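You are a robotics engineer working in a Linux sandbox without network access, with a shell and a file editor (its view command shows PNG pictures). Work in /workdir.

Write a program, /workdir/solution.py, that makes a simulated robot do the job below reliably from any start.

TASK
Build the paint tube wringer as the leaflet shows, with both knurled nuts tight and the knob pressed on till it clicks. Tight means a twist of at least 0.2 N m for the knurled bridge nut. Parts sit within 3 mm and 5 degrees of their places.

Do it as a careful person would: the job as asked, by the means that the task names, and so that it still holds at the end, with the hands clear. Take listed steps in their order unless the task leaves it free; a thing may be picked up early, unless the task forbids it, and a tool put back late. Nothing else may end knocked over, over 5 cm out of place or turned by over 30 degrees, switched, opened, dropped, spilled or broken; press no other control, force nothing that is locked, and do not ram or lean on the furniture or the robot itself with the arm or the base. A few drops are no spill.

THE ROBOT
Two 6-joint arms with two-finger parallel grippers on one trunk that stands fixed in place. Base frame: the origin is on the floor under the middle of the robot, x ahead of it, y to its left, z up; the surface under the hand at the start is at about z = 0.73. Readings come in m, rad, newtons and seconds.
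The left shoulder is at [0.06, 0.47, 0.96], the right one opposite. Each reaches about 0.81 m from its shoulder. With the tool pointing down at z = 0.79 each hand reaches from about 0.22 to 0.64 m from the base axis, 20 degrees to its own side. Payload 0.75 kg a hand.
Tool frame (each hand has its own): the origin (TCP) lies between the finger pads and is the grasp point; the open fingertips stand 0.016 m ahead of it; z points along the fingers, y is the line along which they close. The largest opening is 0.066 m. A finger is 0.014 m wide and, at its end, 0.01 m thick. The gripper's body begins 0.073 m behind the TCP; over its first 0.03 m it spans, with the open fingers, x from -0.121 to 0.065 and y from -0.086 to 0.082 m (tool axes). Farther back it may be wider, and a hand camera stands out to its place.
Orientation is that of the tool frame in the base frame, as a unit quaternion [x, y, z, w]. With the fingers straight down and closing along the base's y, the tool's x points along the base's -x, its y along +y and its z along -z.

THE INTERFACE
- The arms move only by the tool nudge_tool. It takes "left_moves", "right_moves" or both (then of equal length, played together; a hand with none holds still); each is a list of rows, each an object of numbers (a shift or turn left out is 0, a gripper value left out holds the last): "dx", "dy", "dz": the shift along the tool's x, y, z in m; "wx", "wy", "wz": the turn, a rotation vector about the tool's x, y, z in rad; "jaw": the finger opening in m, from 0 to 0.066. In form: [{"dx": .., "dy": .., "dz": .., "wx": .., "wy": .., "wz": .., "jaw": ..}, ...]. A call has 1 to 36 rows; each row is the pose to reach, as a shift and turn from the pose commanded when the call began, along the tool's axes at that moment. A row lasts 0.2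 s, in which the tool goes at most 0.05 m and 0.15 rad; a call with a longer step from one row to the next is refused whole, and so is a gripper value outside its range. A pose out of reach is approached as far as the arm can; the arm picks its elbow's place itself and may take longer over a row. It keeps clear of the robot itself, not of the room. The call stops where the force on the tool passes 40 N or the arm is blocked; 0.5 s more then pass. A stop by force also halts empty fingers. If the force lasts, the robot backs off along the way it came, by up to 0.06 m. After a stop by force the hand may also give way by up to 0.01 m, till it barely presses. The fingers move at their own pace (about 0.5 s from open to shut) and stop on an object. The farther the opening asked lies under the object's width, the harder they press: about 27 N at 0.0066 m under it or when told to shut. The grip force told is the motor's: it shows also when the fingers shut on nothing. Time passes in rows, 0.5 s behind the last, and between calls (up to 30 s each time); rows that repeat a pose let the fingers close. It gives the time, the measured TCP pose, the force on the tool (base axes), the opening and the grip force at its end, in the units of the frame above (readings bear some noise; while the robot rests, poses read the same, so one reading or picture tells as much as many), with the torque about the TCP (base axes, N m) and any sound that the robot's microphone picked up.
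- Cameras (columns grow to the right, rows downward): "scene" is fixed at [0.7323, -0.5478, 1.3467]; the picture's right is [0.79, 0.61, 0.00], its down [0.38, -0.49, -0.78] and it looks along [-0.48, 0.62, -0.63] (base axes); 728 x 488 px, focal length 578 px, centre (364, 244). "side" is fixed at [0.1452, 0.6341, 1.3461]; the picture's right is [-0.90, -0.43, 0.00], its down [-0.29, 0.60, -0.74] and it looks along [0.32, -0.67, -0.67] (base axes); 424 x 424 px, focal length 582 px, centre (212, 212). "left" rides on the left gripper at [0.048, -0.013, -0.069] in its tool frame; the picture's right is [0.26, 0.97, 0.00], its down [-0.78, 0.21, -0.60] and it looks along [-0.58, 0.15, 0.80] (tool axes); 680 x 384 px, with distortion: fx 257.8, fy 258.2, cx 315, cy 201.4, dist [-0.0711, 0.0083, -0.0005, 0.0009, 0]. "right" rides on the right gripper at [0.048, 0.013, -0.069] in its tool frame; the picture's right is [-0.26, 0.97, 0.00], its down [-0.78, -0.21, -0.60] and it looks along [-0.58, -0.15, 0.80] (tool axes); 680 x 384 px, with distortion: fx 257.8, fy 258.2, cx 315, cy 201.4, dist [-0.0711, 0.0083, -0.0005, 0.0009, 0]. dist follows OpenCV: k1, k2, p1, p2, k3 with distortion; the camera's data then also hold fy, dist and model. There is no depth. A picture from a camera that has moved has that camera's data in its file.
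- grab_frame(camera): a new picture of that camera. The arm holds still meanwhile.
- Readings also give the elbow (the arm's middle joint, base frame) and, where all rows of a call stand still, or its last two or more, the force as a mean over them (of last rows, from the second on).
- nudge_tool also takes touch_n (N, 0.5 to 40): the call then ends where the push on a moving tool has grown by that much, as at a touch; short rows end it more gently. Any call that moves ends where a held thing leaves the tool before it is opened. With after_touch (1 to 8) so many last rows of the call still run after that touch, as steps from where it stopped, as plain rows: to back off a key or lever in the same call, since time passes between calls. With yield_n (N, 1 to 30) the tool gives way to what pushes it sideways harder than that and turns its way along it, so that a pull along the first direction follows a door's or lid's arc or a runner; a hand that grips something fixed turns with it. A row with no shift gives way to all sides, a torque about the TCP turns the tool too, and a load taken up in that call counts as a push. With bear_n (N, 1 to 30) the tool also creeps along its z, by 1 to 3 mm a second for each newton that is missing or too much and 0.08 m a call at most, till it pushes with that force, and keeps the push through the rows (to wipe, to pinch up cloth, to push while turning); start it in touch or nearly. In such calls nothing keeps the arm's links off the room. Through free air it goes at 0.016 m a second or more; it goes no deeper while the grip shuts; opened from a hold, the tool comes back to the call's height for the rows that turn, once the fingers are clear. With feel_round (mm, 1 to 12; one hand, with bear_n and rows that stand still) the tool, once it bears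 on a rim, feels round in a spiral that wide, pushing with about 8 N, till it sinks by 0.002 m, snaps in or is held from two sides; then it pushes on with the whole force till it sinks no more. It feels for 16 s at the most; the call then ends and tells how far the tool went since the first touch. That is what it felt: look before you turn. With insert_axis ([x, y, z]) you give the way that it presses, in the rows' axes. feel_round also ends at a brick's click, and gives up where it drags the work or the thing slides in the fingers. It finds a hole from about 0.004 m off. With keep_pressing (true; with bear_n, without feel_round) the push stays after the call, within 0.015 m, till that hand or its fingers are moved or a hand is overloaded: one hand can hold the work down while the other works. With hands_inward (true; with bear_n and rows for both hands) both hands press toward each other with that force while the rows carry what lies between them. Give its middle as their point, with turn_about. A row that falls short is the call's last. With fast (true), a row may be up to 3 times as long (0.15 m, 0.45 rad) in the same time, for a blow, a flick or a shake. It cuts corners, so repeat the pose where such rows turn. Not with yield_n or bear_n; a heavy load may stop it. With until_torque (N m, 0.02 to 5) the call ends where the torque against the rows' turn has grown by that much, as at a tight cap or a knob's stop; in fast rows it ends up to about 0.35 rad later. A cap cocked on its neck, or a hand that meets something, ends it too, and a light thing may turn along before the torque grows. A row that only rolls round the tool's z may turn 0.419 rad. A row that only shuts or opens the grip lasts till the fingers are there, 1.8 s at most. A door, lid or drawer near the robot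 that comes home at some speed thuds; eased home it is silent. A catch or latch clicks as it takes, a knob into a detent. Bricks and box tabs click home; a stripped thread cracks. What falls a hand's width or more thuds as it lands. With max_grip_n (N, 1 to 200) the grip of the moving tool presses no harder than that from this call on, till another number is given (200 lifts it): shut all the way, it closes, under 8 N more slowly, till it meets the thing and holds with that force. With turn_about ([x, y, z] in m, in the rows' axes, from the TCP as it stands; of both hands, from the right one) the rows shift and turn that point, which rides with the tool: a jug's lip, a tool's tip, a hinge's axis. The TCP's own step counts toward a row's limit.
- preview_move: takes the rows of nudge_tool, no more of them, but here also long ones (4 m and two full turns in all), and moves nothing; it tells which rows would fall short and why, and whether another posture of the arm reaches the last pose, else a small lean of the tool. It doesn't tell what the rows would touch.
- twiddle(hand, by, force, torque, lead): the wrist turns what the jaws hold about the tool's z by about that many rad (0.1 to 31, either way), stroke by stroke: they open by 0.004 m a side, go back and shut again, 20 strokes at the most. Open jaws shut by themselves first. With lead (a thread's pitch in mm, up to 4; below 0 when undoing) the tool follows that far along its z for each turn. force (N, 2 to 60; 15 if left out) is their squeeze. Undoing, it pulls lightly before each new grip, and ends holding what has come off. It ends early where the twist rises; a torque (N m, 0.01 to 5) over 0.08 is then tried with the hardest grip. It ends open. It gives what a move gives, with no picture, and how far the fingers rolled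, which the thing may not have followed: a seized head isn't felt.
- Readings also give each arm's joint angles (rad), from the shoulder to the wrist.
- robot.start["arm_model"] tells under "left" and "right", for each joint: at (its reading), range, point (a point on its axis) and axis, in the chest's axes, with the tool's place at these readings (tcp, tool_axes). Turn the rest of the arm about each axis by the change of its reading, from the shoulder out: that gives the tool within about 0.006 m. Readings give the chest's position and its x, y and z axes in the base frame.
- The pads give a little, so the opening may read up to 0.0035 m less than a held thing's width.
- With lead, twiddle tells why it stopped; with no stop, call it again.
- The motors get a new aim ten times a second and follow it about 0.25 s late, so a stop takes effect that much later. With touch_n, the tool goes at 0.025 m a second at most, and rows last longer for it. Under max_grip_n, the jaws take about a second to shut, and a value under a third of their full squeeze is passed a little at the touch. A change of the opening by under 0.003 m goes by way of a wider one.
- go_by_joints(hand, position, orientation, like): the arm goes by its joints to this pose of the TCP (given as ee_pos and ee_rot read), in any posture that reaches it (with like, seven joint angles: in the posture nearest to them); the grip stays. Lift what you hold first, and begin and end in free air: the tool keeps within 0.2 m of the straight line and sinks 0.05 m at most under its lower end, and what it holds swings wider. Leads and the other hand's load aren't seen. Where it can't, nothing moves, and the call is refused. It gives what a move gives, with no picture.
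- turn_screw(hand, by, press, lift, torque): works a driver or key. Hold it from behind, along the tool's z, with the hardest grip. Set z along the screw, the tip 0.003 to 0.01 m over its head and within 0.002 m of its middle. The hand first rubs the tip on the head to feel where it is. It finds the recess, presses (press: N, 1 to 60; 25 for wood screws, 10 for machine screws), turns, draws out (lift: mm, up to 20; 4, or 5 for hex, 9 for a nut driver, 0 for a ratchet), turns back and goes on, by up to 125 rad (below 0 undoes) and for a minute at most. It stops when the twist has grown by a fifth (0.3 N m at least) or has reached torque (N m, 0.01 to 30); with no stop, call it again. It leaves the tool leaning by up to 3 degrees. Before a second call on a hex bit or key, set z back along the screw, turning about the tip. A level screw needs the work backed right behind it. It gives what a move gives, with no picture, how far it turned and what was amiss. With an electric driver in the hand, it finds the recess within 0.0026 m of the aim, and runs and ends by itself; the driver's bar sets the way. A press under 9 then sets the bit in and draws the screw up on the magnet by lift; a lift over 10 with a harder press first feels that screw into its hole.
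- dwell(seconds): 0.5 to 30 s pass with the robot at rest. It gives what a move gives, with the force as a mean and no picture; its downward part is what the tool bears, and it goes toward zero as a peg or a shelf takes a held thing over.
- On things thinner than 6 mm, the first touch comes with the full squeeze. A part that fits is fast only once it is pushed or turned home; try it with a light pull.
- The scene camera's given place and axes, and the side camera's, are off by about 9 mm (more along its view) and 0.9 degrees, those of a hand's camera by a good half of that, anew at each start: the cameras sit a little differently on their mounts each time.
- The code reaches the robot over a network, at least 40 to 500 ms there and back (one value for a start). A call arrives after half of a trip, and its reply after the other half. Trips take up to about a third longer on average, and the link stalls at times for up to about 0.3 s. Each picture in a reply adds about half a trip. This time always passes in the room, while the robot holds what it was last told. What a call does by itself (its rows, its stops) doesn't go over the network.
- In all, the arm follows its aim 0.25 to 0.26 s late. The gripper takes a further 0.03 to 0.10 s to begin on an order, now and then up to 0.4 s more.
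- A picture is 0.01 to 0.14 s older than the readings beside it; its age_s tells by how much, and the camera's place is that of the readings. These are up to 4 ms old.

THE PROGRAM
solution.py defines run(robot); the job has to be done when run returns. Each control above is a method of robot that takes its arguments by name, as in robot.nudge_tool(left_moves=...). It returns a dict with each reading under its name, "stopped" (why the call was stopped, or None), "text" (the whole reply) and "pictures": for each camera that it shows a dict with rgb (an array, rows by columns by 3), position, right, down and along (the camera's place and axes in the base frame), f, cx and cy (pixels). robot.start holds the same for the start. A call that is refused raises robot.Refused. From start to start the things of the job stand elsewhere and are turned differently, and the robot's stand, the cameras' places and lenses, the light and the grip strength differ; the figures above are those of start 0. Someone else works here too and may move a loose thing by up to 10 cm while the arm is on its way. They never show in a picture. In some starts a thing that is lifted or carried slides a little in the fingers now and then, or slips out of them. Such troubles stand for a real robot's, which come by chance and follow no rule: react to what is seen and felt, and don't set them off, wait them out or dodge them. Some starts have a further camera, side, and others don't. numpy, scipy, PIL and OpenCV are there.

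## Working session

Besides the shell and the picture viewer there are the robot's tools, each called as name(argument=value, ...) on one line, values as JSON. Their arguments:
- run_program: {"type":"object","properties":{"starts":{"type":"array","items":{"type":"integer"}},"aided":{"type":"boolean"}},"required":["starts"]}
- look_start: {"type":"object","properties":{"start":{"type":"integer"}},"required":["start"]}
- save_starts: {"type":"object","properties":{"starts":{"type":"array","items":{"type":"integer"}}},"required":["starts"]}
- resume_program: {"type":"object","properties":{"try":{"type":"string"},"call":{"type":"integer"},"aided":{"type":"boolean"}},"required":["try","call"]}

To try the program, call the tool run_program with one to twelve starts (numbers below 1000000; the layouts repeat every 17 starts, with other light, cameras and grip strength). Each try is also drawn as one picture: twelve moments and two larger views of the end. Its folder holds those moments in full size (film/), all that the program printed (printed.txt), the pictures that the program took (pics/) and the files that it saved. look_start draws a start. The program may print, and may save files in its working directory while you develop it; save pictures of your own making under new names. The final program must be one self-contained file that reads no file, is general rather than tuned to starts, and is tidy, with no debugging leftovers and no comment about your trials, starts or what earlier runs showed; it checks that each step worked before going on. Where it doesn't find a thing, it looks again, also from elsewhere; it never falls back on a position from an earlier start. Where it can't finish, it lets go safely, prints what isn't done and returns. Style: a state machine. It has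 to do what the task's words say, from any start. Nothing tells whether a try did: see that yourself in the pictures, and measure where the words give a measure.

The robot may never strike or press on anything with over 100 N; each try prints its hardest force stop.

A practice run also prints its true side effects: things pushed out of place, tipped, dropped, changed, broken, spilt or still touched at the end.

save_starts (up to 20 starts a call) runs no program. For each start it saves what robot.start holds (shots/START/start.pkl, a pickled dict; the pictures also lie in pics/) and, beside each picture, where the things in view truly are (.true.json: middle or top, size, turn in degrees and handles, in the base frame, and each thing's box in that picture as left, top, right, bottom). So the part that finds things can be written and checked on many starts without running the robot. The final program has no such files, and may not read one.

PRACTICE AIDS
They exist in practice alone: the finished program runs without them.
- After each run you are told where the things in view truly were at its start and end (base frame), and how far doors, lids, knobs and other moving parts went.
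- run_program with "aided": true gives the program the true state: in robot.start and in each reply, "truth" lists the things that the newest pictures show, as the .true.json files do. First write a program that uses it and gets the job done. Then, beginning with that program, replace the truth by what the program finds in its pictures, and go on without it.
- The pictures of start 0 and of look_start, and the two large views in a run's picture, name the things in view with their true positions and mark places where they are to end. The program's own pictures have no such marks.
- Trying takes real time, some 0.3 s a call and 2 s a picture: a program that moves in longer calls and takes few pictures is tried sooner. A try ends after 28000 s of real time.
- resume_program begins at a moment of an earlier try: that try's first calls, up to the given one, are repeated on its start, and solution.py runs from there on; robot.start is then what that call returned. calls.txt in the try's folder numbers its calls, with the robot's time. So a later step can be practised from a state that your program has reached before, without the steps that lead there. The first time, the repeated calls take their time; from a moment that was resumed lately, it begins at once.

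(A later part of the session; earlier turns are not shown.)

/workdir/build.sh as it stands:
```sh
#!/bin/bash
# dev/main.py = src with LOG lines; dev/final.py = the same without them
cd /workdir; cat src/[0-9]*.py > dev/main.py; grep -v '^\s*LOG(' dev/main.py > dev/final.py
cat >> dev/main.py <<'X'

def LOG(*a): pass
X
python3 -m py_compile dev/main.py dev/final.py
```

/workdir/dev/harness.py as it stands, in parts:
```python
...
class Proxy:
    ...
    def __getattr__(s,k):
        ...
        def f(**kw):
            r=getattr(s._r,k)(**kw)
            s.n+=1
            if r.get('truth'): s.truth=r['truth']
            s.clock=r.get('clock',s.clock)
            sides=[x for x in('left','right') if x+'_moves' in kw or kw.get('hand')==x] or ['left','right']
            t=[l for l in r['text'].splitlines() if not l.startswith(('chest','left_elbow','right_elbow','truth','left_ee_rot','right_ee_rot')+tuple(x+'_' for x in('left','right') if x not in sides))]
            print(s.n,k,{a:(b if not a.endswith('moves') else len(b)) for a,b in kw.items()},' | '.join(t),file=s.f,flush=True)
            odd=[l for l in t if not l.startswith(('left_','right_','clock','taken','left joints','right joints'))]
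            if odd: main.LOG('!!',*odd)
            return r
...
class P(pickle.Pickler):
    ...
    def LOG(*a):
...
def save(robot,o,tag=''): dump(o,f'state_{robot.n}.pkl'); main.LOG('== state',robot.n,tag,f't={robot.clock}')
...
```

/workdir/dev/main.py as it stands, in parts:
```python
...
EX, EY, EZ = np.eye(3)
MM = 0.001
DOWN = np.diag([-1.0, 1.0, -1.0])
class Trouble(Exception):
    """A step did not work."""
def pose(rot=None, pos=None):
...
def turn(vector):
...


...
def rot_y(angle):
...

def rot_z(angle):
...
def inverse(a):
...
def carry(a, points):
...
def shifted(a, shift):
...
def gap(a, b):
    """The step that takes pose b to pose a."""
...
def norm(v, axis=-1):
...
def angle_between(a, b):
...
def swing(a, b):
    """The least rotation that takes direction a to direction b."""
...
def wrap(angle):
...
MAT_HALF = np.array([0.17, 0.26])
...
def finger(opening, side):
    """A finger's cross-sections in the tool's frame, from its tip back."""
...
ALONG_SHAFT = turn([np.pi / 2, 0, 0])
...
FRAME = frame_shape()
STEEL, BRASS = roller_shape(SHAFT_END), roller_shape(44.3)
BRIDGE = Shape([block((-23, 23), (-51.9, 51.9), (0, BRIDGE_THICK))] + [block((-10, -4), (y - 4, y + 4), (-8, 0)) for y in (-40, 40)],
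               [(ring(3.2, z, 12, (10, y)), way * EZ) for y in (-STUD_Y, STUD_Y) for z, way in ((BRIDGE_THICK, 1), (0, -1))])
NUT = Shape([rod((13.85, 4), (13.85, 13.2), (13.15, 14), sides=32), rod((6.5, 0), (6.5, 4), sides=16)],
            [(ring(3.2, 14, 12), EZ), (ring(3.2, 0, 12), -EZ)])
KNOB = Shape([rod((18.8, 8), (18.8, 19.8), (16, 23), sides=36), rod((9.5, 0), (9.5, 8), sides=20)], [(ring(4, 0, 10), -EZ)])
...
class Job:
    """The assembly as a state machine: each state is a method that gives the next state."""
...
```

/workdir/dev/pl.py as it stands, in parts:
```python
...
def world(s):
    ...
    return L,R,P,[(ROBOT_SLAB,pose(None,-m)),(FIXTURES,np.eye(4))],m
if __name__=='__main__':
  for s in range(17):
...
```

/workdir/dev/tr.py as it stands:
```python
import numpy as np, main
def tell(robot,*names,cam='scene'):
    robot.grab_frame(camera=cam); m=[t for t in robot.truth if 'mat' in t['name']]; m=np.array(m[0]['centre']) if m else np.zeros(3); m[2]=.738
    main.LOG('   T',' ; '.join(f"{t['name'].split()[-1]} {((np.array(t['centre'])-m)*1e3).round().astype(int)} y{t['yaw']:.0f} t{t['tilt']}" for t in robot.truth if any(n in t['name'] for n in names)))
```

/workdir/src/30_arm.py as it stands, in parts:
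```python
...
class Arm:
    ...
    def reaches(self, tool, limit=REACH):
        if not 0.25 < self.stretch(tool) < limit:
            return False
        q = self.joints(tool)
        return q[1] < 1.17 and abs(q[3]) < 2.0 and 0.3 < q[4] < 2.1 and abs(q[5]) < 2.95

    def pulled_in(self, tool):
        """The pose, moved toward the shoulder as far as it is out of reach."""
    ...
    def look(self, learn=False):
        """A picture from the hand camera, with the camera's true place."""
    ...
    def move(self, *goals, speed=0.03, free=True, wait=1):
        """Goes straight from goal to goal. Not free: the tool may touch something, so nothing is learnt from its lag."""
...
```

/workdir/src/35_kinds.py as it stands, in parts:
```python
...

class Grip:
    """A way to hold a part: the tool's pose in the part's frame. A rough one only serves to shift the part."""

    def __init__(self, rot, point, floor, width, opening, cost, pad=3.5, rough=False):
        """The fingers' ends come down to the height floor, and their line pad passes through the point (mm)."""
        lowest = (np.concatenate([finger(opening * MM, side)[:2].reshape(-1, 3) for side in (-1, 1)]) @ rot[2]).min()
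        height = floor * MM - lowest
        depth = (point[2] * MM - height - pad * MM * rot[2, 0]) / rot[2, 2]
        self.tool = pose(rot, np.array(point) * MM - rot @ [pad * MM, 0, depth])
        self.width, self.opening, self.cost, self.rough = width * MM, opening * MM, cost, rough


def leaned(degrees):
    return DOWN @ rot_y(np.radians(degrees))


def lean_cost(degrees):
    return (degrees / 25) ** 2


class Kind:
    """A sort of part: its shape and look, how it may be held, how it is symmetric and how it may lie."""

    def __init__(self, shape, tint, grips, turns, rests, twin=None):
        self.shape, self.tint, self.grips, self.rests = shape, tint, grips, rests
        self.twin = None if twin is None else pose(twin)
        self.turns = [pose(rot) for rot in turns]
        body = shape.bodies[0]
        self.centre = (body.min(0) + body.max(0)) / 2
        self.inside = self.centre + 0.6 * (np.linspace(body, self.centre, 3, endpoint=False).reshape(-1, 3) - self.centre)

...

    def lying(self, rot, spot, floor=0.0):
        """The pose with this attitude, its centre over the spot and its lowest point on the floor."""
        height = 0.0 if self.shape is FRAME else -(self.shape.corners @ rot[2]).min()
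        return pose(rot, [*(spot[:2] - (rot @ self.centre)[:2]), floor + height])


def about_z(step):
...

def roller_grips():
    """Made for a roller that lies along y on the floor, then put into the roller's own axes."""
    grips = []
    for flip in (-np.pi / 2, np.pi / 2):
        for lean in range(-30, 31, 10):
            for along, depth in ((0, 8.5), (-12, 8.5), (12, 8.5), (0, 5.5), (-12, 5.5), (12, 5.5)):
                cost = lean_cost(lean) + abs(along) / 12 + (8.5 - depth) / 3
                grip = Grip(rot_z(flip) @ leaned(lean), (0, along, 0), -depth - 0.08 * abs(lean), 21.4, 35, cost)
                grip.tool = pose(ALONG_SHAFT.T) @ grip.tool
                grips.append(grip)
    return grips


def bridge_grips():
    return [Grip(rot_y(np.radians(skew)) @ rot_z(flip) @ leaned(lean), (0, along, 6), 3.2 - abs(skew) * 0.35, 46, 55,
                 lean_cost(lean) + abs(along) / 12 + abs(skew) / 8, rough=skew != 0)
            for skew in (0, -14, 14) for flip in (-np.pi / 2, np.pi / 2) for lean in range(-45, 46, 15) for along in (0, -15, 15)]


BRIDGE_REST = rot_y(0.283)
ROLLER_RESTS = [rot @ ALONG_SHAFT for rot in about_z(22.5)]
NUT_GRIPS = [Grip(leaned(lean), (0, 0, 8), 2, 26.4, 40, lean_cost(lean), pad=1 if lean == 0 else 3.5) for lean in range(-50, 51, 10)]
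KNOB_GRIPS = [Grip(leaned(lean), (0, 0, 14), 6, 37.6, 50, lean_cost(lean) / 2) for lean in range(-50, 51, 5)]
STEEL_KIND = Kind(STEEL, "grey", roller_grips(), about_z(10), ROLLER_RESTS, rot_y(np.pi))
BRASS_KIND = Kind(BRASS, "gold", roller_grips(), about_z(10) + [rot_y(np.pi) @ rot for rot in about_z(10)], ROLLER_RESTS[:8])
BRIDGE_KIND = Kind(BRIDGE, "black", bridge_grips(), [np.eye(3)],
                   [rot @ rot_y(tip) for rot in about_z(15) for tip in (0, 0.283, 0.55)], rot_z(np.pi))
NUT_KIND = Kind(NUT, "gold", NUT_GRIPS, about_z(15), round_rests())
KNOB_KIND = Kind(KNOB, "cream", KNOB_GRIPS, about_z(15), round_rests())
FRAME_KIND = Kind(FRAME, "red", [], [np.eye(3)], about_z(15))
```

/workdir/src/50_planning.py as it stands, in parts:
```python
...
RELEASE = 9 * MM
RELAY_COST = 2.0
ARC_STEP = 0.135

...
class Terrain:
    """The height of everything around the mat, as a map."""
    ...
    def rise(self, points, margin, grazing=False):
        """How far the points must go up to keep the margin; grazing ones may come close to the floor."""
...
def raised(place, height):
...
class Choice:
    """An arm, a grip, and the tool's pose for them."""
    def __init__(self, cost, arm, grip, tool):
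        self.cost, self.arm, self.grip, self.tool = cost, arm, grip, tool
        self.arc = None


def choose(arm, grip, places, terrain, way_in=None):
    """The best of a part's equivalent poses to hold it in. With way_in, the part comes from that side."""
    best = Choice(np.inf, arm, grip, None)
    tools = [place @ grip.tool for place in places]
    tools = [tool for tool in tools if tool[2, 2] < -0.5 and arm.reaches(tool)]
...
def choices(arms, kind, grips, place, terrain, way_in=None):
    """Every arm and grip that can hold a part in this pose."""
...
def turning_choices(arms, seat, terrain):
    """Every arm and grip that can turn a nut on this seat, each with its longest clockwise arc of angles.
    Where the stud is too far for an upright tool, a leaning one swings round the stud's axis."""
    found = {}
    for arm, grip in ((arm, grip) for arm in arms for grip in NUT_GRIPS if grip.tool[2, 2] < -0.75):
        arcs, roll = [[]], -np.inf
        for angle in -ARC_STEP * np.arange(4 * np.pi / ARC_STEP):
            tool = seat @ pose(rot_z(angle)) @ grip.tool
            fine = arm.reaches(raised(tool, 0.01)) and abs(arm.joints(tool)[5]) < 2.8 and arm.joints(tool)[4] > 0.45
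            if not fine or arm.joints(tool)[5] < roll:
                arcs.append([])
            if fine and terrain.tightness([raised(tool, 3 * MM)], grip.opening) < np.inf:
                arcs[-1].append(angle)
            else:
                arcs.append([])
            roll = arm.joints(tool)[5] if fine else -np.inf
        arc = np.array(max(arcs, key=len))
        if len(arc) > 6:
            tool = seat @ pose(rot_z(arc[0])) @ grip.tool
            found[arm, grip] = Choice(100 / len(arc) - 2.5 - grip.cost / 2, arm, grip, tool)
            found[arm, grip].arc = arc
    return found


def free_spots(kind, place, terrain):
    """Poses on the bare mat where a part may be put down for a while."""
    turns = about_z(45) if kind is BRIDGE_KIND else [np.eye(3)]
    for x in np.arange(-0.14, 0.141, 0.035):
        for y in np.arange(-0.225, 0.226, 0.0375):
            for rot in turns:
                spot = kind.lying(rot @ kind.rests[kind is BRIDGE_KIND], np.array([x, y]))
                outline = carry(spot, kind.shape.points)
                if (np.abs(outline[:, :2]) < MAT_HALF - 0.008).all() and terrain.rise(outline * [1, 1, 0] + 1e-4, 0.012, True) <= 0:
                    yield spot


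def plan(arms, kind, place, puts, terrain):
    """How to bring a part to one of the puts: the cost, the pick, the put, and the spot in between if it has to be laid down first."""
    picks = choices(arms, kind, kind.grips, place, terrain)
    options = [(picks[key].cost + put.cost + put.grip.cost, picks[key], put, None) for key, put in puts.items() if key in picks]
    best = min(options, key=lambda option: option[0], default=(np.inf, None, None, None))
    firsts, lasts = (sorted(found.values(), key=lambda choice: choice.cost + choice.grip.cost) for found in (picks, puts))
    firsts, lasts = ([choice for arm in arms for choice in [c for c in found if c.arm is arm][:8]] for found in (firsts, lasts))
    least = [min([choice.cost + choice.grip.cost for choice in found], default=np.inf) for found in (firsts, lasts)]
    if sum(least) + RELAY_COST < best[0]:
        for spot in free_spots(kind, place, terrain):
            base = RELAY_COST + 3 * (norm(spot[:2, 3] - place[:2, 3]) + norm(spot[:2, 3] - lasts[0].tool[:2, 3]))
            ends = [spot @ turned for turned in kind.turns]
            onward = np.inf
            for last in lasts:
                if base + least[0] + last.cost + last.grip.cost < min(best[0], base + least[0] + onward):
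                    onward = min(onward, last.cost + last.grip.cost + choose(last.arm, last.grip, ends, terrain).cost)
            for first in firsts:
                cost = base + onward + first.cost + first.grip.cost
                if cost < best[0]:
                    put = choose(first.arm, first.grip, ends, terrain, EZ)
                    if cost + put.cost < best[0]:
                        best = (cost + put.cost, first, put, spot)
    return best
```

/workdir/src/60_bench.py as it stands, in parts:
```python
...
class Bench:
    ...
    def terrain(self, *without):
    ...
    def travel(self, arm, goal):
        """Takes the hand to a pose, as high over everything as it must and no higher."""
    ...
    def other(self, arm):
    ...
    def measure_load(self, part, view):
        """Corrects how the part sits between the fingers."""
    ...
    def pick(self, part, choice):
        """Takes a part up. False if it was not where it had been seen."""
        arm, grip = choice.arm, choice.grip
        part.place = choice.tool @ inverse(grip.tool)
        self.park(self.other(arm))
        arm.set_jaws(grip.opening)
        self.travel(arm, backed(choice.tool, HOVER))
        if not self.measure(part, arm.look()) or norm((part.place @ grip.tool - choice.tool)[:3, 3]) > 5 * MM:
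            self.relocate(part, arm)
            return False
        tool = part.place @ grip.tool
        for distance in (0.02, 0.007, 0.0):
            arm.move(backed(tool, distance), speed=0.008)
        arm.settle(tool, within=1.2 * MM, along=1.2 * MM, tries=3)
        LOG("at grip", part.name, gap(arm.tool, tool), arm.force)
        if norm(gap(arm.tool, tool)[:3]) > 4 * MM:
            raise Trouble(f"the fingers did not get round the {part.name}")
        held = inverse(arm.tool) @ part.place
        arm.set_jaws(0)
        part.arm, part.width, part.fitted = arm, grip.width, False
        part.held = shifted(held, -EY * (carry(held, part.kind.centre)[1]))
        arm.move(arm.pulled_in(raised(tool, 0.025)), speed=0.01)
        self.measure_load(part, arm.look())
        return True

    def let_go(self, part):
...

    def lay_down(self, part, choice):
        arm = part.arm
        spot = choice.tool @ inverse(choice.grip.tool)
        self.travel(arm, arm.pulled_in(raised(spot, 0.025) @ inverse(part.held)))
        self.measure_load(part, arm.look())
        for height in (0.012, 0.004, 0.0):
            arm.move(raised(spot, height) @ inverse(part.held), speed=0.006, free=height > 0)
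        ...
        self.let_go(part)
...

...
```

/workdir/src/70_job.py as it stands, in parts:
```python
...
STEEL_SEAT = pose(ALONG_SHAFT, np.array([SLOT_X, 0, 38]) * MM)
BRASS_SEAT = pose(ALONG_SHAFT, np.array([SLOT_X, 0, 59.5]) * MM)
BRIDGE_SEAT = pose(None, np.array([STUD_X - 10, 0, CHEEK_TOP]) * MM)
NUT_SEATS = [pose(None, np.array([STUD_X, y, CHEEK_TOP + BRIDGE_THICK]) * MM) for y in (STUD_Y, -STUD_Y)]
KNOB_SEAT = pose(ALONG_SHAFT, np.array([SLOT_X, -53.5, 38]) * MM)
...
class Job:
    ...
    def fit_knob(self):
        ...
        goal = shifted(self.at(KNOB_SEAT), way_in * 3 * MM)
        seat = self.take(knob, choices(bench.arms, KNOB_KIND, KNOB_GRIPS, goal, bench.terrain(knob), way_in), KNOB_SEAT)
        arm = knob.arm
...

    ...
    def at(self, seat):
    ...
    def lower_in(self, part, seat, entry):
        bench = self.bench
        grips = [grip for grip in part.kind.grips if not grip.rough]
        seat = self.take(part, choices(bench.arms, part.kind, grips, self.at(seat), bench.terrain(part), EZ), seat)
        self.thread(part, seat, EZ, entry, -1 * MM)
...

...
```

```bash
cd /workdir; python3 - <<'E'
p='src/35_kinds.py'; s=open(p).read()
a=s.index('class Grip:'); b=s.index('class Kind:')
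s=s[:a]+'''class Grip:
    """A way to hold a part: the tool's pose in the part's frame. A rough one only serves to shift the part."""

    def __init__(self, tool, width, opening, cost, rough=False):
        self.tool, self.width, self.opening, self.cost, self.rough = tool, width, opening, cost, rough
        self.shut = self


def grip_from_above(lying, point, floor, width, opening, lean, skew=0, cost=0.0, rough=False, pad=3.5):
    """For a part with the attitude lying: the jaws close along y, the line of their pads passes through the point,
    and their ends come down to floor below it (mm). The tool leans about y and is skewed about x (degrees)."""
    rot = turn([np.radians(skew), 0, 0]) @ DOWN @ rot_y(np.radians(lean))
    lowest = (np.concatenate([finger(opening * MM, side)[:2].reshape(-1, 3) for side in (-1, 1)]) @ rot[2]).min()
    depth = (floor * MM + lowest - pad * MM * rot[2, 0]) / rot[2, 2]
    tool = pose(lying.T @ rot, np.array(point) * MM - lying.T @ rot @ [pad * MM, 0, depth])
    grip = Grip(tool, width * MM, opening * MM, cost + (lean / 25) ** 2 + abs(skew) / 8, rough or skew != 0)
    tilt = pose(lying.T @ turn([-np.radians(skew), 0, 0]) @ lying, np.array(point) * MM) @ pose(None, -np.array(point) * MM)
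    grip.shut = Grip(tilt @ tool, grip.width, grip.opening, grip.cost)
    return grip


'''+s[b:]
a=s.index('def roller_grips():'); b=s.index('BRIDGE_REST =')
s=s[:a]+'''def roller_grips():
    return [grip_from_above(rot_z(flip) @ ALONG_SHAFT, (0, 0, along), depth + 0.08 * abs(lean), 21.4, 35, lean,
                            cost=abs(along) / 12 + (8.5 - depth) / 3)
            for flip in (-np.pi / 2, np.pi / 2) for lean in range(-30, 31, 10) for along in (0, -12, 12) for depth in (8.5, 5.5)]


def bridge_grips():
    return [grip_from_above(rot_z(flip), (0, along, 6), 2.8 + abs(skew) * 0.35, 46, 55, lean, skew, abs(along) / 12, abs(along) > 15)
            for skew in (0, -14, 14) for flip in (-np.pi / 2, np.pi / 2) for lean in (0, -8, 8, -15, 15, -22, 22, -30, 30, -37, 37, -45, 45)
            for along in (0, -15, 15, -30, 30, -42, 42)]


def round_grips(middle, floors, width, cost):
    """Across the rim of a nut or knob, whose middle is this far from the hub's end: lying on its hub, on its face, or on its rim."""
    grips = [grip_from_above(np.eye(3), (0, 0, middle), floors[0], width, width + 13, lean, pad=3.5 if lean else 1)
             for lean in range(-50, 51, 5)]
    for lying, floor in zip((np.eye(3), rot_y(np.pi), rot_y(np.pi / 2), rot_y(-np.pi / 2)), floors):
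        grips += [grip_from_above(lying, (0, 0, middle), floor, width, width + 8, lean, skew, 1.0, rough=True)
                  for lean in range(-50, 51, 5) for skew in (0, -8, 8, -16, 16) if abs(lean) + 2 * abs(skew) <= 50]
    for grip in grips:
        grip.cost *= cost
    return grips


'''+s[b:]
a=s.index('NUT_GRIPS ='); b=s.index('STEEL_KIND =')
s=s[:a]+s[b:]
s=s.replace('Kind(NUT, "gold", NUT_GRIPS,','Kind(NUT, "gold", round_grips(8, (6, 4.5, 7, 7), 26.4, 1),').replace('Kind(KNOB, "cream", KNOB_GRIPS,','Kind(KNOB, "cream", round_grips(14, (8, 7, 8, 8), 37.6, 0.5),')
s=s.replace('''        self.twin = None if''','''        self.fine_grips = [grip for grip in grips if not grip.rough]
        self.twin = None if''')
s=s.replace('''    def lying(self, rot, spot''','''    def between_jaws(self, held):
        """How a part with this pose in the tool's frame comes to sit when the jaws shut on it."""
        axis = held[:3, 0 if self.shape is BRIDGE else 2]
        rot = swing(axis, axis * ([0, 1, 0] if self.shape is BRIDGE else [1, 0, 1])) @ held[:3, :3]
        return pose(rot, carry(held, self.centre) * [1, 0, 1] - rot @ self.centre)

    def next_rests(self, place):
        """The attitudes to lay the part down in. One that lies on its face is turned over by way of its rim."""
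        if self.shape is BRIDGE:
            return [rot @ (BRIDGE_REST if place[2, 2] > -0.3 else rot_y(np.pi / 2)) for rot in about_z(45)]
        if self.shape in (STEEL, BRASS):
            return [rot @ ALONG_SHAFT for rot in about_z(90)]
        return [np.eye(3)] if place[2, 2] > -0.3 else [rot @ rot_y(np.pi / 2) for rot in about_z(45)]

    def lying(self, rot, spot''')
open(p,'w').write(s)

p='src/30_arm.py'; s=open(p).read()
s=s.replace("q[1] < 1.17 and","q[1] < 1.195 and")
open(p,'w').write(s)

p='src/50_planning.py'; s=open(p).read()
s=s.replace("for grip in NUT_GRIPS if grip.tool[2, 2] < -0.75)","for grip in NUT_KIND.fine_grips if grip.tool[2, 2] < -0.75)")
a=s.index('def free_spots(')
s=s[:a]+'''def free_spots(kind, place, terrain):
    """Poses on the bare mat where a part may be put down for a while."""
    for rot in kind.next_rests(place):
        for x in np.arange(-0.14, 0.141, 0.035):
            for y in np.arange(-0.225, 0.226, 0.0375):
                spot = kind.lying(rot, np.array([x, y]))
                outline = carry(spot, kind.shape.points)
                if (np.abs(outline[:, :2]) < MAT_HALF - 0.008).all() and terrain.rise(outline * [1, 1, 0] + 1e-4, 0.012, True) <= 0:
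                    yield spot


def cheapest(found, count):
    """Of each arm's choices, the few that cost least."""
    found = sorted(found, key=lambda choice: choice.total)
    return [choice for k, choice in enumerate(found) if sum(other.arm is choice.arm for other in found[:k]) < count]


def relay(kind, place, firsts, puts, terrain, limit=np.inf):
    """The best way to lay a part down so that it can go on from there: its cost, the pick, and the pose to lay it in."""
    best, lasts = (limit, None, None), cheapest(puts.values(), 6)
    least = min([first.total for first in firsts], default=np.inf)
    for spot in free_spots(kind, place, terrain):
        base = RELAY_COST + 3 * (norm(spot[:2, 3] - place[:2, 3]) + norm(spot[:2, 3]))
        ends = [spot @ turned for turned in kind.turns]
        onward = DETOUR_COST + 30 * norm(spot[:2, 3] - ROOMY_SPOT)
        for last in lasts:
            if last.total < min(best[0] - base - least, onward):
                onward = min(onward, last.total + choose(last.arm, last.grip, ends, terrain).cost)
        for first in firsts:
            cost = base + onward + first.total
            if cost < best[0]:
                put = choose(first.arm, first.grip.shut, ends, terrain, EZ)
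                if cost + put.cost < best[0]:
                    best = (cost + put.cost, first, put.tool @ inverse(put.grip.tool))
    return best


def plan(arms, kind, place, puts, terrain):
    """How to bring a part to one of the puts: the pick, and the put unless the part has to be laid down first."""
    picks = choices(arms, kind, kind.fine_grips, place, terrain)
    direct = [(picks[key].cost + put.total, picks[key], put) for key, put in puts.items() if key in picks]
    cost, pick, put = min(direct, key=lambda option: option[0], default=(np.inf, None, None))
    if cost > RELAY_COST + min(put.total for put in puts.values()) + 1:
        picks.update(choices(arms, kind, [grip for grip in kind.grips if grip.rough], place, terrain))
        cost, first, _ = relay(kind, place, cheapest(picks.values(), 10 if place[2, 2] > -0.3 else 60), puts, terrain, cost)
        if first is not None:
            pick, put = first, None
    LOG("plan", cost, pick and pick.arm.side, pick and pick.tool, put and put.tool)
    return pick, put
'''
s=s.replace("RELAY_COST = 2.0\n","RELAY_COST, DETOUR_COST = 2.0, 15.0\nROOMY_SPOT = np.array([-0.1, -0.08])\n")
s=s.replace("""        self.arc = None

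""","""        self.arc = None

    @property
    def total(self):
        return self.cost + self.grip.cost

""",1)
open(p,'w').write(s)

p='src/60_bench.py'; s=open(p).read()
s=s.replace("part.held = shifted(held, -EY * (carry(held, part.kind.centre)[1]))","part.held = part.kind.between_jaws(held)")
a=s.index('    def lay_down(')
s=s[:a]+'''    def lay_down(self, part, puts):
        """Puts the held part on the mat where a hand can best take it on to one of the puts."""
        arm = part.arm
        hold = Choice(0.0, arm, Grip(inverse(part.held), part.width, part.width + RELEASE, 0.0), arm.tool)
        cost, _, spot = relay(part.kind, part.place, [hold], puts, self.terrain())
        LOG("lay", part.name, cost, spot)
        if spot is None:
            raise Trouble(f"there is no room to lay the {part.name} down")
        self.travel(arm, arm.pulled_in(raised(spot, 0.025) @ inverse(part.held)))
        self.measure_load(part, arm.look())
        for height in (0.012, 0.004, 0.0):
            arm.move(raised(spot, height) @ inverse(part.held), speed=0.006, free=height > 0)
        LOG("laid", gap(arm.tool @ part.held, spot), arm.force)
        self.let_go(part)
        part.place = shifted(spot, (part.place - spot)[:3, 3] * [1, 1, 0])

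    def fetch(self, part, puts):
        """Gets the part into a hand that can fit it, and gives that hand's choice among the puts."""
        if not puts:
            raise Trouble(f"no hand reaches the place of the {part.name}")
        for _ in range(6):
            pick, put = plan(self.arms, part.kind, part.place, puts, self.terrain(part))
            if pick is None:
                raise Trouble(f"no hand can take the {part.name}")
            if self.pick(part, pick):
                if put is not None:
                    return put
                self.lay_down(part, puts)
        raise Trouble(f"could not get hold of the {part.name}")


'''
open(p,'w').write(s)

p='src/70_job.py'; s=open(p).read()
s=s.replace("KNOB_KIND, KNOB_GRIPS, goal","KNOB_KIND, KNOB_KIND.fine_grips, goal")
s=s.replace("""        grips = [grip for grip in part.kind.grips if not grip.rough]
""","").replace("part.kind, grips, self.at(seat)","part.kind, part.kind.fine_grips, self.at(seat)")
open(p,'w').write(s)

p='dev/pl.py'; s=open(p).read()
a=s.index("if __name__")
s=s[:a]+'''def simulate(L,R,P,fixed,F=np.eye(4)):
    o=''; ks=sorted(['nut1','nut2'],key=lambda k:-P[k][1][1,3]); cost=[0]
    main.LOG=lambda *a: cost.__setitem__(0,a[1])
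    lean=lambda t:np.degrees(angle_between(t[:3,2],-EZ))
    for name,seat in (('steel','steel'),('brass','brass'),('bridge','bridge'),(ks[0],'nutL'),(ks[1],'nutR'),('knob','knob')):
        kind,place=P[name]; T=Terrain(fixed+[(FRAME,F)]+[(k.shape,p) for n,(k,p) in P.items() if n!=name])
        S={'steel':STEEL_SEAT,'brass':BRASS_SEAT,'bridge':BRIDGE_SEAT,'nutL':NUT_SEATS[0],'nutR':NUT_SEATS[1],'knob':shifted(KNOB_SEAT,[0,-.003,0])}[seat]
        puts=turning_choices([L,R],S,T) if kind is NUT_KIND else choices([L,R],kind,kind.fine_grips,S,T,-EY if name=='knob' else EZ)
        o+=f' |{seat[:4]}'
        for k in range(4):
            pk,put=plan([L,R],kind,place,puts,T)
            if pk is None: o+=' NONE'; break
            o+=f' {cost[0]:.1f}'*(k==0)+f' {pk.arm.side[0]}{lean(pk.tool):.0f}'+'r'*pk.grip.rough
            if put is not None: o+=f'>{lean(put.tool):.0f}'+(f'a{len(put.arc)}' if kind is NUT_KIND else ''); break
            c,_,place=relay(kind,place,[Choice(0,pk.arm,pk.grip,pk.tool)],puts,T)
            o+=f'({place[0,3]*1e3:.0f},{place[1,3]*1e3:.0f})'
        P[name]=(kind,F@S)
    return o
if __name__=='__main__':
  import main
  for s in eval(sys.argv[1]) if len(sys.argv)>1 else range(17):
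    L,R,P,fixed,m=world(s); t0=time.time()
    print(f'{s:2d}',simulate(L,R,P,fixed),f'{time.time()-t0:.0f}s',flush=True)
'''
open(p,'w').write(s)
p='dev/harness.py'; s=open(p).read()
s=s.replace("'left joints','right joints'))]","'left joints','right joints'))]")
open(p,'w').write(s)
E
./build.sh; cd dev; grep -n "import" exp.py | head; (python3 pl.py "range(0,9)" > /tmp/a1 2>&1 & python3 pl.py "range(9,17)" > /tmp/a2 2>&1; wait; cat /tmp/a1 /tmp/a2)
```

```text
1:from main import *
2:import harness as H, main
29:import layouts,os
 0  |stee 0.2 l0>0 |bras 0.2 l0>0 |brid 1.3 r26>22 |nutL 0.0 l5>5a41 |nutR 2.3 r15>15a22 |knob 1.2 r35>55 7s
 1  |stee 0.7 l0>10 |bras 0.8 l10>10 |brid 2.2 r34>30 |nutL 0.1 l0>0a41 |nutR 4.4 r30>30a18 |knob 4.6 l20(-105,38) r35>55 9s
/workdir/dev/main.py:1232: RuntimeWarning: invalid value encountered in scalar subtract
  if last.total < min(best[0] - base - least, onward):
 2  |stee 0.6 l0>10 |bras 1.0 l10>10 |brid 4.9 r8(-104,-37) l22>15 |nutL 1.4 l0>0a42 |nutR 4.4 l35>35a17 |knob NONE 5s
 3  |stee 0.3 l10>0 |bras 0.1 l0>0 |brid 7.1 l34(106,150) l18>8 |nutL 0.6 l20>20a41 |nutR 1.5 r20>20a28 |knob 1.2 r35>55 11s
 4  |stee 0.1 l0>0 |bras 0.1 l0>0 |brid 10.7 l22r(104,74) l18>8 |nutL 0.5 l15>15a41 |nutR 2.8 l30>30a25 |knob 1.2 r35>55 9s
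 5  |stee 0.3 l10>0 |bras 0.1 l0>0 |brid 1.7 l5>0 |nutL -0.1 l5>5a42 |nutR 0.6 l25>25a41 |knob 1.2 r4>55 8s
 6  |stee 0.7 l0>10 |bras 0.8 l10>10 |brid 1.8 r31>30 |nutL -0.1 l0>0a41 |nutR 3.8 r30>30a18 |knob 1.2 r35>55 5s
 7  |stee 3.0 l0(-105,75) r0>10 |bras 3.2 l0(-105,75) r10>10 |brid 1.5 r9>8 |nutL 12.5 r26r(105,-75) r30>30a20 |nutR 0.0 r44>0a42 |knob 1.1 r35>55 10s
 8  |stee 0.3 l10>0 |bras 0.1 l0>0 |brid 4.4 r37>37 |nutL 0.1 l15>15a43 |nutR 0.3 l10>10a41 |knob 1.2 r35>55 12s
 9  |stee 0.1 l0>0 |bras 0.1 l0>0 |brid 6.3 r34(-105,-111) l16>0 |nutL 1.2 l20>20a37 |nutR 2.4 l30>30a25 |knob 3.4 r40>56 6s
10  |stee 0.1 l0>0 |bras 0.1 l0>0 |brid 6.2 l34(-34,-150) l16>0 |nutL 8.2 l16r(-105,0) l5>5a42 |nutR 3.3 r5(-140,-188) l0>0a41 |knob 3.4 r40>56 10s
11  |stee 4.0 l20>36 |bras 5.8 l20>28 |brid 2.7 r34>30 |nutL 5.7 l35>35a14 |nutR 5.2 r35>35a18 |knob 1.9 r35>55 4s
12  |stee 0.2 l0>0 |bras 0.2 l0>0 |brid 10.6 r34r(-104,38) l18>8 |nutL -0.0 l0>0a42 |nutR 3.4 l30>30a20 |knob 1.1 r35>55 7s
13  |stee 0.1 l0>0 |bras 0.1 l0>0 |brid 6.8 r21r(-70,-114) l16>0 |nutL 4.4 l25>25a41 |nutR 2.9 r0(-70,-112) l5>5a41 |knob 1.1 r35>55 11s
14  |stee 0.7 l0>10 |bras 0.8 l10>10 |brid 2.1 r33>30 |nutL 1.7 l15>15a25 |nutR 12.3 l21r(-105,38) r30>30a18 |knob 1.1 r35>55 6s
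15  |stee 2.1 l0>30 |bras 2.3 l10>14 |brid 3.0 r22>22 |nutL 5.2 r35>35a15 |nutR 1.7 r5>5a24 |knob 1.2 r4>55 5s
16  |stee 0.1 l0>0 |bras 0.1 l0>0 |brid 4.7 r15(-34,-150) l18>8 |nutL 0.8 l5>5a42 |nutR -0.1 l0>0a41 |knob 3.9 l0(-105,0) r35>55 9s
```

```bash
cd /workdir; python3 - <<'E'
p='src/35_kinds.py'; s=open(p).read()
a=s.index('def round_grips('); b=s.index('BRIDGE_REST =')
s=s[:a]+'''def round_grips(middle, floor, rough_floors, width, weight):
    """Across the rim of a nut or knob, whose middle is this far from the hub's end: lying on its hub, on its face, or on its rim."""
    grips = [grip_from_above(np.eye(3), (0, 0, middle), floor, width, width + 13, lean, pad=3.5 if lean else 1) for lean in range(-50, 51, 5)]
    for lying, depth in zip((np.eye(3), rot_y(np.pi), rot_y(np.pi / 2), rot_y(-np.pi / 2)), (*rough_floors, 7, 7)):
        grips += [grip_from_above(lying, (0, 0, middle), depth, width, width + 8, lean, skew, 1.0, rough=True)
                  for lean in range(-55, 56, 5) for skew in (0, -8, 8, -16, 16) if abs(lean) + 2 * abs(skew) <= 55]
    for grip in grips:
        grip.cost *= weight
    return grips


'''+s[b:]
s=s.replace('round_grips(8, (6, 4.5, 7, 7), 26.4, 1)','round_grips(8, 6, (5, 4.5), 26.4, 1)').replace('round_grips(14, (8, 7, 8, 8), 37.6, 0.5)','round_grips(14, 8, (4, 6), 37.6, 0.5)')
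open(p,'w').write(s)
p='src/50_planning.py'; s=open(p).read()
s=s.replace("least = min([first.total for first in firsts], default=np.inf)\n    for spot in free_spots(kind, place, terrain):","least = min([first.total for first in firsts], default=0.0)\n    for spot in free_spots(kind, place, terrain):")
open(p,'w').write(s)
E
./build.sh; cd dev; python3 pl.py "[2,10]"; python3 -c "
from dbg import *
best(2,'knob',top=8)"
```

```text
 2  |stee 0.6 l0>10 |bras 1.0 l10>10 |brid 4.9 r8(-104,-37) l22>15 |nutL 1.4 l0>0a42 |nutR 4.4 l35>35a17 |knob 7.4 r45r(-0,-112) r35>55 6s
10  |stee 0.1 l0>0 |bras 0.1 l0>0 |brid 6.2 l34(-34,-150) l16>0 |nutL 8.2 l16r(-105,0) l5>5a42 |nutR 3.3 r5(-140,-188) l0>0a41 |knob 3.4 r40>56 10s
2 knob [ 147. -106.    0.] 208
    1 right 6 16 -10 -16 582 45 camdown 0 [ 0.6  1.2  0.8  0.3  0.4 -0.4]
    1 right 6 6 -10 -16 582 45 camdown 0 [ 0.7  1.2  0.8 -0.3  0.4  0.4]
    1 right 6 6 -10 -3 578 45 blockdown 0 [ 0.7  1.2  0.8 -0.3  0.4 -2.7]
    1 right 6 6 -10 -3 578 45 blockdown 0 [0.6 1.2 0.8 0.3 0.4 2.7]
    1 right 6 0 -9 2 568 55 camdown 0 [ 0.6  1.2  0.9  1.1  0.3 -1.3]
    1 right 6 -1 -9 12 561 60 camdown 0 [ 0.6  1.2  1.   1.6  0.3 -1.8]
    1 right 4 -1 -3 21 556 65 camdown 0 [ 0.6  1.2  1.   2.   0.4 -2.2]
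    1 right 6 -1 -9 61 561 60 camdown 0 [ 0.7  1.2  1.  -1.6  0.3  1.8]
```

```bash
cd /workdir; cat > dev/sol_dev.py <<'E'
import sys; sys.path.insert(0,'/workdir/dev')
import main,harness as H,traceback
def run(robot):
    robot=H.wrap(robot)
    job=main.Job(robot); state=job.start
    try:
        while state:
            state=state(); H.save(robot,job,state and state.__name__)
    except Exception as e:
        main.LOG(traceback.format_exc()); print('FAILED',state.__name__,robot.n,repr(e))
    print('calls',robot.n,'t',robot.clock)
E
cp dev/sol_dev.py solution.py
```

```text
(no output)
```

run_program(starts=[5,11])

```text
start 5: the program ran to its end; ended at 718 s after 347 calls; force stops 0; side effects: wr nut1 is still touched; picture: runs/027_start5/film.png
truly, at the start (base frame, m): steel drive roller middle [0.28, 0.293, 0.753], turned 0.0 degrees; brass roller middle [0.38, 0.305, 0.753], turned 0.0 degrees; black bridge middle [0.373, -0.01, 0.747], turned -79.0 degrees; knurled bridge nut middle [0.476, -0.028, 0.745], turned 47.0 degrees; knurled bridge nut middle [0.278, -0.016, 0.745], turned -6.0 degrees; cream knob middle [0.298, -0.143, 0.744], turned -23.0 degrees; wringer frame middle [0.343, 0.13, 0.784], turned -90.0 degrees; wringer work mat middle [0.34, 0.13, 0.743], turned -90.0 degrees; wringer leaflet middle [0.652, 0.098, 0.863], turned -96.0 degrees
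truly, at the end (base frame, m): steel drive roller middle [0.344, 0.132, 0.776], turned 16.0 degrees; brass roller middle [0.341, 0.143, 0.797], turned 16.0 degrees; black bridge middle [0.348, 0.146, 0.812], turned -74.0 degrees; knurled bridge nut middle [0.476, -0.028, 0.745], turned 47.0 degrees; knurled bridge nut middle [0.346, 0.187, 0.828], turned 151.0 degrees; cream knob middle [0.298, -0.144, 0.744], turned -23.0 degrees; wringer frame middle [0.324, 0.139, 0.784], turned -74.0 degrees; wringer work mat middle [0.34, 0.13, 0.743], turned -90.0 degrees; wringer leaflet middle [0.652, 0.098, 0.863], turned -96.0 degrees
FAILED fit_left_nut 347 Trouble('a nut is not on its stud')
calls 347 t 717.5

start 11: the program ran to its end; ended at 261 s after 127 calls; force stops 0; side effects: wr drive is still touched; picture: runs/027_start11/film.png
truly, at the start (base frame, m): steel drive roller middle [0.43, 0.143, 0.753], turned 0.0 degrees; brass roller middle [0.53, 0.155, 0.753], turned 0.0 degrees; black bridge middle [0.509, -0.171, 0.746], turned 122.0 degrees; knurled bridge nut middle [0.599, -0.097, 0.745], turned 52.0 degrees; knurled bridge nut middle [0.347, -0.053, 0.745], turned 133.0 degrees; cream knob middle [0.597, -0.182, 0.749], turned -157.0 degrees; wringer frame middle [0.493, -0.02, 0.784], turned -90.0 degrees; wringer work mat middle [0.49, -0.02, 0.743], turned -90.0 degrees
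truly, at the end (base frame, m): steel drive roller middle [0.51, -0.034, 0.828], turned -1.0 degrees; brass roller middle [0.53, 0.155, 0.753], turned 0.0 degrees; black bridge middle [0.509, -0.171, 0.746], turned 121.0 degrees; knurled bridge nut middle [0.599, -0.097, 0.745], turned 52.0 degrees; knurled bridge nut middle [0.347, -0.053, 0.745], turned 133.0 degrees; cream knob middle [0.597, -0.182, 0.749], turned -157.0 degrees; wringer frame middle [0.493, -0.02, 0.784], turned -90.0 degrees; wringer work mat middle [0.49, -0.02, 0.743], turned -90.0 degrees; wringer leaflet middle [0.799, -0.039, 0.863], turned -85.0 degrees
FAILED fit_steel 127 Trouble('the frame is not where it was')
calls 127 t 260.5
```

```bash
cd /workdir; sed -n '/fit_left_nut/,$p' runs/027_start5/log.txt | cut -c1-150 | head -150; echo; sed -n '/fit_steel/,$p' runs/027_start11/log.txt | cut -c1-150 | head -50
```

```text
213 == state 213 fit_left_nut t=395.9
213 plan -0.0812 left <-58.9,-148.9,18.1 y135 t5> <35.2,44.4,101.1 y-67 t5>
216 measure nut [-0.1 -0.0 0.1|-0.1 0.1 -0.7] 0.716
219 at grip nut [0.1 0.5 -1.0|-0.3 -0.1 0.1] [1.2 -1.3 -0.5]
222 load nut [-0.2 -0.4 0.2|0.7 -1.0 -0.0] 0.68 0.026
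222 arc 42 5
225 load nut [0.2 -0.0 -0.3|-0.1 -0.3 -0.0] 0.675 0.026
225 frame [0.1 -0.1 -0.0|0.0 -0.0 -0.3] 0.723
234 settled [0.301 -0.532 7.05]
235 push 1.8 [0.702 -1.02 4.16] [-1 1.2 6.7]
236 push 0.15 [1.27 -1.49 4.02] [-0.3 0.8 8]
238 load nut [-0.3 0.0 -0.2|-0.2 -1.9 -0.1] 0.626 0.0259
238 frame [-0.0 -0.1 -0.0|0.0 -0.0 0.0] 0.72
242 settled [-0.0842 -0.401 7.59]
243 push 1.8 [-0.457 -0.245 3.24] [-1.3 2.7 3.8]
244 push 0.15 [-0.251 -0.139 2.84] [-1.4 2.5 5.6]
245 push -1.5 [-0.496 0.531 -0.303] [-0.6 2.3 5.8]
246 load nut [-0.2 0.1 0.1|-0.2 -0.3 -0.0] 0.666 0.0259
246 frame [-0.1 -0.0 -0.0|0.0 -0.0 -0.0] 0.668
246 threaded [-0.641 -0.0156 -0.425] 0.359
248 stroke True 5.53 0.0258 [0.7 -1.3 -0.7] 0.0135
251 back [1.05 -0.327 0.065]
254 stroke True 5.53 0.0263 [2.6 -2.7 0] 0.0613
255 frame [0.2 0.1 -0.0|0.0 0.0 -0.1] 0.621
255 measure nut [-0.0 -0.0 -0.1|0.0 0.0 -0.0] 0.709
258 back [-0.253 -0.912 0.329]
261 stroke True 5.53 0.0258 [1.7 -1.7 -0.1] 0.00911
264 back [0.0945 0.0918 -0.257]
267 stroke True 5.53 0.0262 [2.8 -3.1 0] 0.0718
268 frame [-0.1 -0.0 -0.0|0.0 0.0 0.1] 0.647
268 measure nut [-0.0 -0.0 -0.1|0.0 0.0 -0.0] 0.736
271 back [0.293 -0.369 -0.369]
274 stroke True 5.53 0.026 [2.4 -2.6 0.2] 0.0581
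277 back [-0.59 -1.16 0.035]
279 !! stopped in row 31 (left hand): the torque grew by the amount asked; the commanded pose is now the measured one
279 stroke False 3.95 0.0262 [0.5 0.5 -0.1] -0.107
280 frame [-0.0 0.1 0.0|-0.0 -0.0 0.3] 0.565
280 measure nut [-0.1 -0.1 -0.1|0.0 -0.0 -0.0] 0.797
282 back [4.03 -3.14 8.76]
288 stroke True 5.52 0.0255 [3.6 -4.3 -0.3] 0.0357
291 back [-0.0495 1.36 0.903]
294 !! stopped in row 9 (left hand): the torque grew by the amount asked; the commanded pose is now the measured one
294 stroke False 1.01 0.0264 [-0.3 0.1 0.9] -0.172
295 frame [-0.3 -0.5 -0.0|-0.0 -0.0 -0.8] 0.781
295 measure nut [-0.5 0.4 0.9|-0.1 -0.1 0.0] 0.653
297 back [-0.843 -0.13 -0.293]
299 !! stopped in row 3 (left hand): the torque grew by the amount asked; the commanded pose is now the measured one
299 stroke False 0.273 0.0257 [-0.5 0.2 4.4] -0.229
300 frame [0.2 0.7 -0.0|0.0 -0.0 0.8] 0.749
300 measure nut [-0.3 -0.2 -1.1|0.1 -0.1 0.0] 0.741
302 back [-0.0615 0.537 -0.258]
304 stroke True 0.0648 0.0264 [0.95 0.02 -0.21] 0.151
305 stroke True 0.0659 0.0263 [-0.08 0.6 0.05] 0.161
306 stroke True 0.0671 0.026 [1.1 0 -0.08] 0.0637
307 stroke True 0.0595 0.0256 [0.81 0.66 -0.3] 0.152
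308 stroke True 0.0568 0.0256 [1.06 -0.39 -0.09] 0.174
309 stroke True 0.0622 0.0256 [-0.48 1.01 -1.68] 0.183
310 stroke True 0.0607 0.0255 [-0.71 0.71 -1.81] 0.173
311 stroke True 0.0664 0.0247 [-0.37 2.31 0.25] 0.0167
312 stroke True 0.065 0.0237 [-1.04 2.9 -2.03] 0.0541
313 stroke True 0.0637 0.0231 [-0.27 1.23 -6.68] 0.102
314 !! stopped in row 3 (left hand): the held thing left the tool; the commanded pose is now the measured one
314 stroke False 0.0566 0.0002 [-0.78 4.47 0.1] 0.0105
315 stroke True 0.077 0.0002 [-2.39 2.91 0.3] 0.0737
316 stroke True 0.0775 0.0002 [-2.82 2.8 0.18] 0.0416
317 stroke True 0.0736 0.0002 [-2.51 2.42 0.34] 0.051
318 stroke True 0.0777 0.0002 [-2.35 2.62 0.69] 0.0587
319 stroke True 0.0751 0.0002 [-2.83 1.82 0.31] 0.0581
319 twists [0.0815 0.0913 -0.00637 0.0818 0.105 0.113 0.104 -0.0535 -0.016 0.032 -0.0596 0.00375 -0.0285 -0.019 -0.0114 -0.012]
321 !! left hand out of reach, approached as far as the arm can: row 1 (row 1: joint 6 at its end (1 is at the shoulder); short by 0.008 m and 0.14 ra
321 stroke False 4.72 0.0002 [2.1 -3.7 -1.5] 0.0378
322 frame [0.2 -0.7 -0.0|0.0 -0.0 -0.8] 0.653
322 measure nut [-0.2 0.0 0.7|-0.0 -0.1 0.0] 0.609
325 back [1.16 1.18 4.28]
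330 stroke True 0.0764 0.0255 [-0.15 -0.01 -2.12] 0.105
331 stroke True 0.0759 0.0255 [0.41 -0.77 -4.65] 0.11
332 stroke True 0.0723 0.0256 [0.56 -1.24 -5.31] 0.209
333 stroke True 0.0667 0.0256 [0.64 -1.42 -6.74] 0.204
334 stroke True 0.0664 0.0256 [-0.92 0.4 -7.7] 0.217
335 stroke True 0.0622 0.0259 [-1.34 0.38 -7.49] 0.276
336 stroke True 0.0707 0.026 [-1.14 0.3 -7.2] 0.262
337 stroke True 0.0707 0.026 [-0.82 0.58 -7.63] 0.266
338 stroke True 0.0696 0.026 [-1.18 0.72 -7.29] 0.218
339 stroke True 0.0696 0.0246 [-1.97 3.33 -4.55] 0.105
340 stroke True 0.0699 0.0241 [-1.45 2.33 -5.69] 0.182
341 !! stopped in row 3 (left hand): the held thing left the tool; the commanded pose is now the measured one
341 stroke False 0.0605 0.0001 [-1.93 6.6 1.06] 0.0122
342 stroke True 0.0702 0.0001 [-3.49 3.01 1.84] 0.0389
343 stroke True 0.0682 0.0001 [-4.05 4.62 6.49] 0.0573
344 stroke True 0.0715 0.0001 [-4.8 5.19 7.11] 0.0472
345 stroke True 0.0672 0.0001 [-4.69 4.92 7.45] 0.0687
345 twists [0.0356 0.0404 0.14 0.135 0.147 0.207 0.193 0.197 0.149 0.0355 0.113 -0.0579 -0.0312 -0.0127 -0.0228 -0.00128]
346 !! left hand out of reach, approached as far as the arm can: row 35 (row 35: joint 6 at its end (1 is at the shoulder); short by 0.005 m and 0.07 
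346 stroke False 4.67 0.0001 [0 -7.8 -0.8] -0.012
347 frame [-2.5 2.0 0.0|0.0 -0.0 0.8] 0.118
347 Traceback (most recent call last):
  File "solution.py", line 8, in run
    state=state(); H.save(robot,job,state and state.__name__)
  File "/workdir/dev/main.py", line 1550, in fit_left_nut
    self.screw_on(0)
    ~~~~~~~~~~~~~^^^
  File "/workdir/dev/main.py", line 1663, in screw_on
    height, unseen = self.nut_height(nut, seat, height, arm), 0.0
                     ~~~~~~~~~~~~~~~^^^^^^^^^^^^^^^^^^^^^^^^
  File "/workdir/dev/main.py", line 1689, in nut_height
    raise Trouble("a nut is not on its stud")
main.Trouble: a nut is not on its stud


70 == state 70 fit_steel t=171.4
70 plan 3.14 left <-60.2,173.2,25.8 y90 t10> <14.4,-1.3,47.5 y85 t31>
73 measure steel roller [0.3 -0.0 -0.8|-0.1 -0.0 -0.2] 0.657
79 at grip steel roller [0.0 1.1 0.1|0.1 -0.1 -0.1] [-1.4 0.2 -2.8]
82 load steel roller [1.0 1.2 -0.2|-2.6 -1.5 0.8] 0.596 0.0204
85 (unlocated)
85 load steel roller [0.8 -0.5 1.3|0.9 0.6 -0.2] 0.474 0.0204
85 frame [-0.2 -0.4 -0.0|-0.0 -0.0 0.3] 0.542
88 settled [0.0991 0.0156 50.6]
89 push 45 [-0.236 -0.839 45.8] [-0.6 1.9 0.6]
90 push 40.4 [-0.401 0.585 39] [-4 5.6 -0.2]
91 push 35.8 [1.09 0.0766 37.9] [-2.1 2.8 0.5]
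92 push 31.2 [1.94 0.155 35.7] [-3.4 4.2 3.5]
94 (unlocated)
94 load steel roller [0.6 -0.2 -1.1|0.3 0.6 -0.3] 0.545 0.0204
94 frame [0.2 -0.4 0.0|-0.0 -0.0 -0.1] 0.541
97 settled [0.369 -0.168 49.2]
98 push 45 [-0.0256 0.0929 45] [0.7 0.6 0.7]
99 push 40.4 [0.561 -0.308 44.9] [-2.4 3.4 4]
101 (unlocated)
101 load steel roller [-0.2 0.0 0.3|-0.1 -0.2 0.2] 0.533 0.0204
101 frame [-0.0 0.3 0.0|-0.0 0.0 -0.0] 0.52
110 settled [0.374 1.12 50.1]
111 push 45 [1.39 -0.358 46.9] [0.2 0.1 0.3]
112 push 40.4 [2.17 -0.0379 44.5] [-0.7 2.1 4.3]
114 (unlocated)
114 load steel roller [0.2 -0.0 -0.2|-0.1 -0.4 -0.1] 0.536 0.0204
114 frame [0.2 0.0 0.0|-0.0 0.0 0.0] 0.51
123 settled [-3.32 1.55 46.6]
124 push 45 [-0.548 -0.353 45.3] [-3 6.4 2]
125 push 40.4 [0.696 -0.242 44.3] [-5.6 9.5 3.6]
127 (unlocated)
127 load steel roller [0.0 -0.0 -0.1|-0.1 -0.4 -0.0] 0.552 0.0204
127 frame [-0.1 -0.5 0.0|-0.0 0.0 0.5] 0.375
127 Traceback (most recent call last):
  File "solution.py", line 8, in run
    state=state(); H.save(robot,job,state and state.__name__)
  File "/workdir/dev/main.py", line 1537, in fit_steel
    self.lower_in(self.steel, STEEL_SEAT, 47 * MM)
    ~~~~~~~~~~~~~^^^^^^^^^^^^^^^^^^^^^^^^^^^^^^^^^
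  File "/workdir/dev/main.py", line 1646, in lower_in
    self.thread(part, seat, EZ, entry, -1 * MM)
    ~~~~~~~~~~~^^^^^^^^^^^^^^^^^^^^^^^^^^^^^^^^
  File "/workdir/dev/main.py", line 1617, in thread
    self.check_both(part)
    ~~~~~~~~~~~~~~~^^^^^^
  File "/workdir/dev/main.py", line 1601, in check_both
    raise Trouble("the frame is not where it was")
main.Trouble: the frame is not where it was
```

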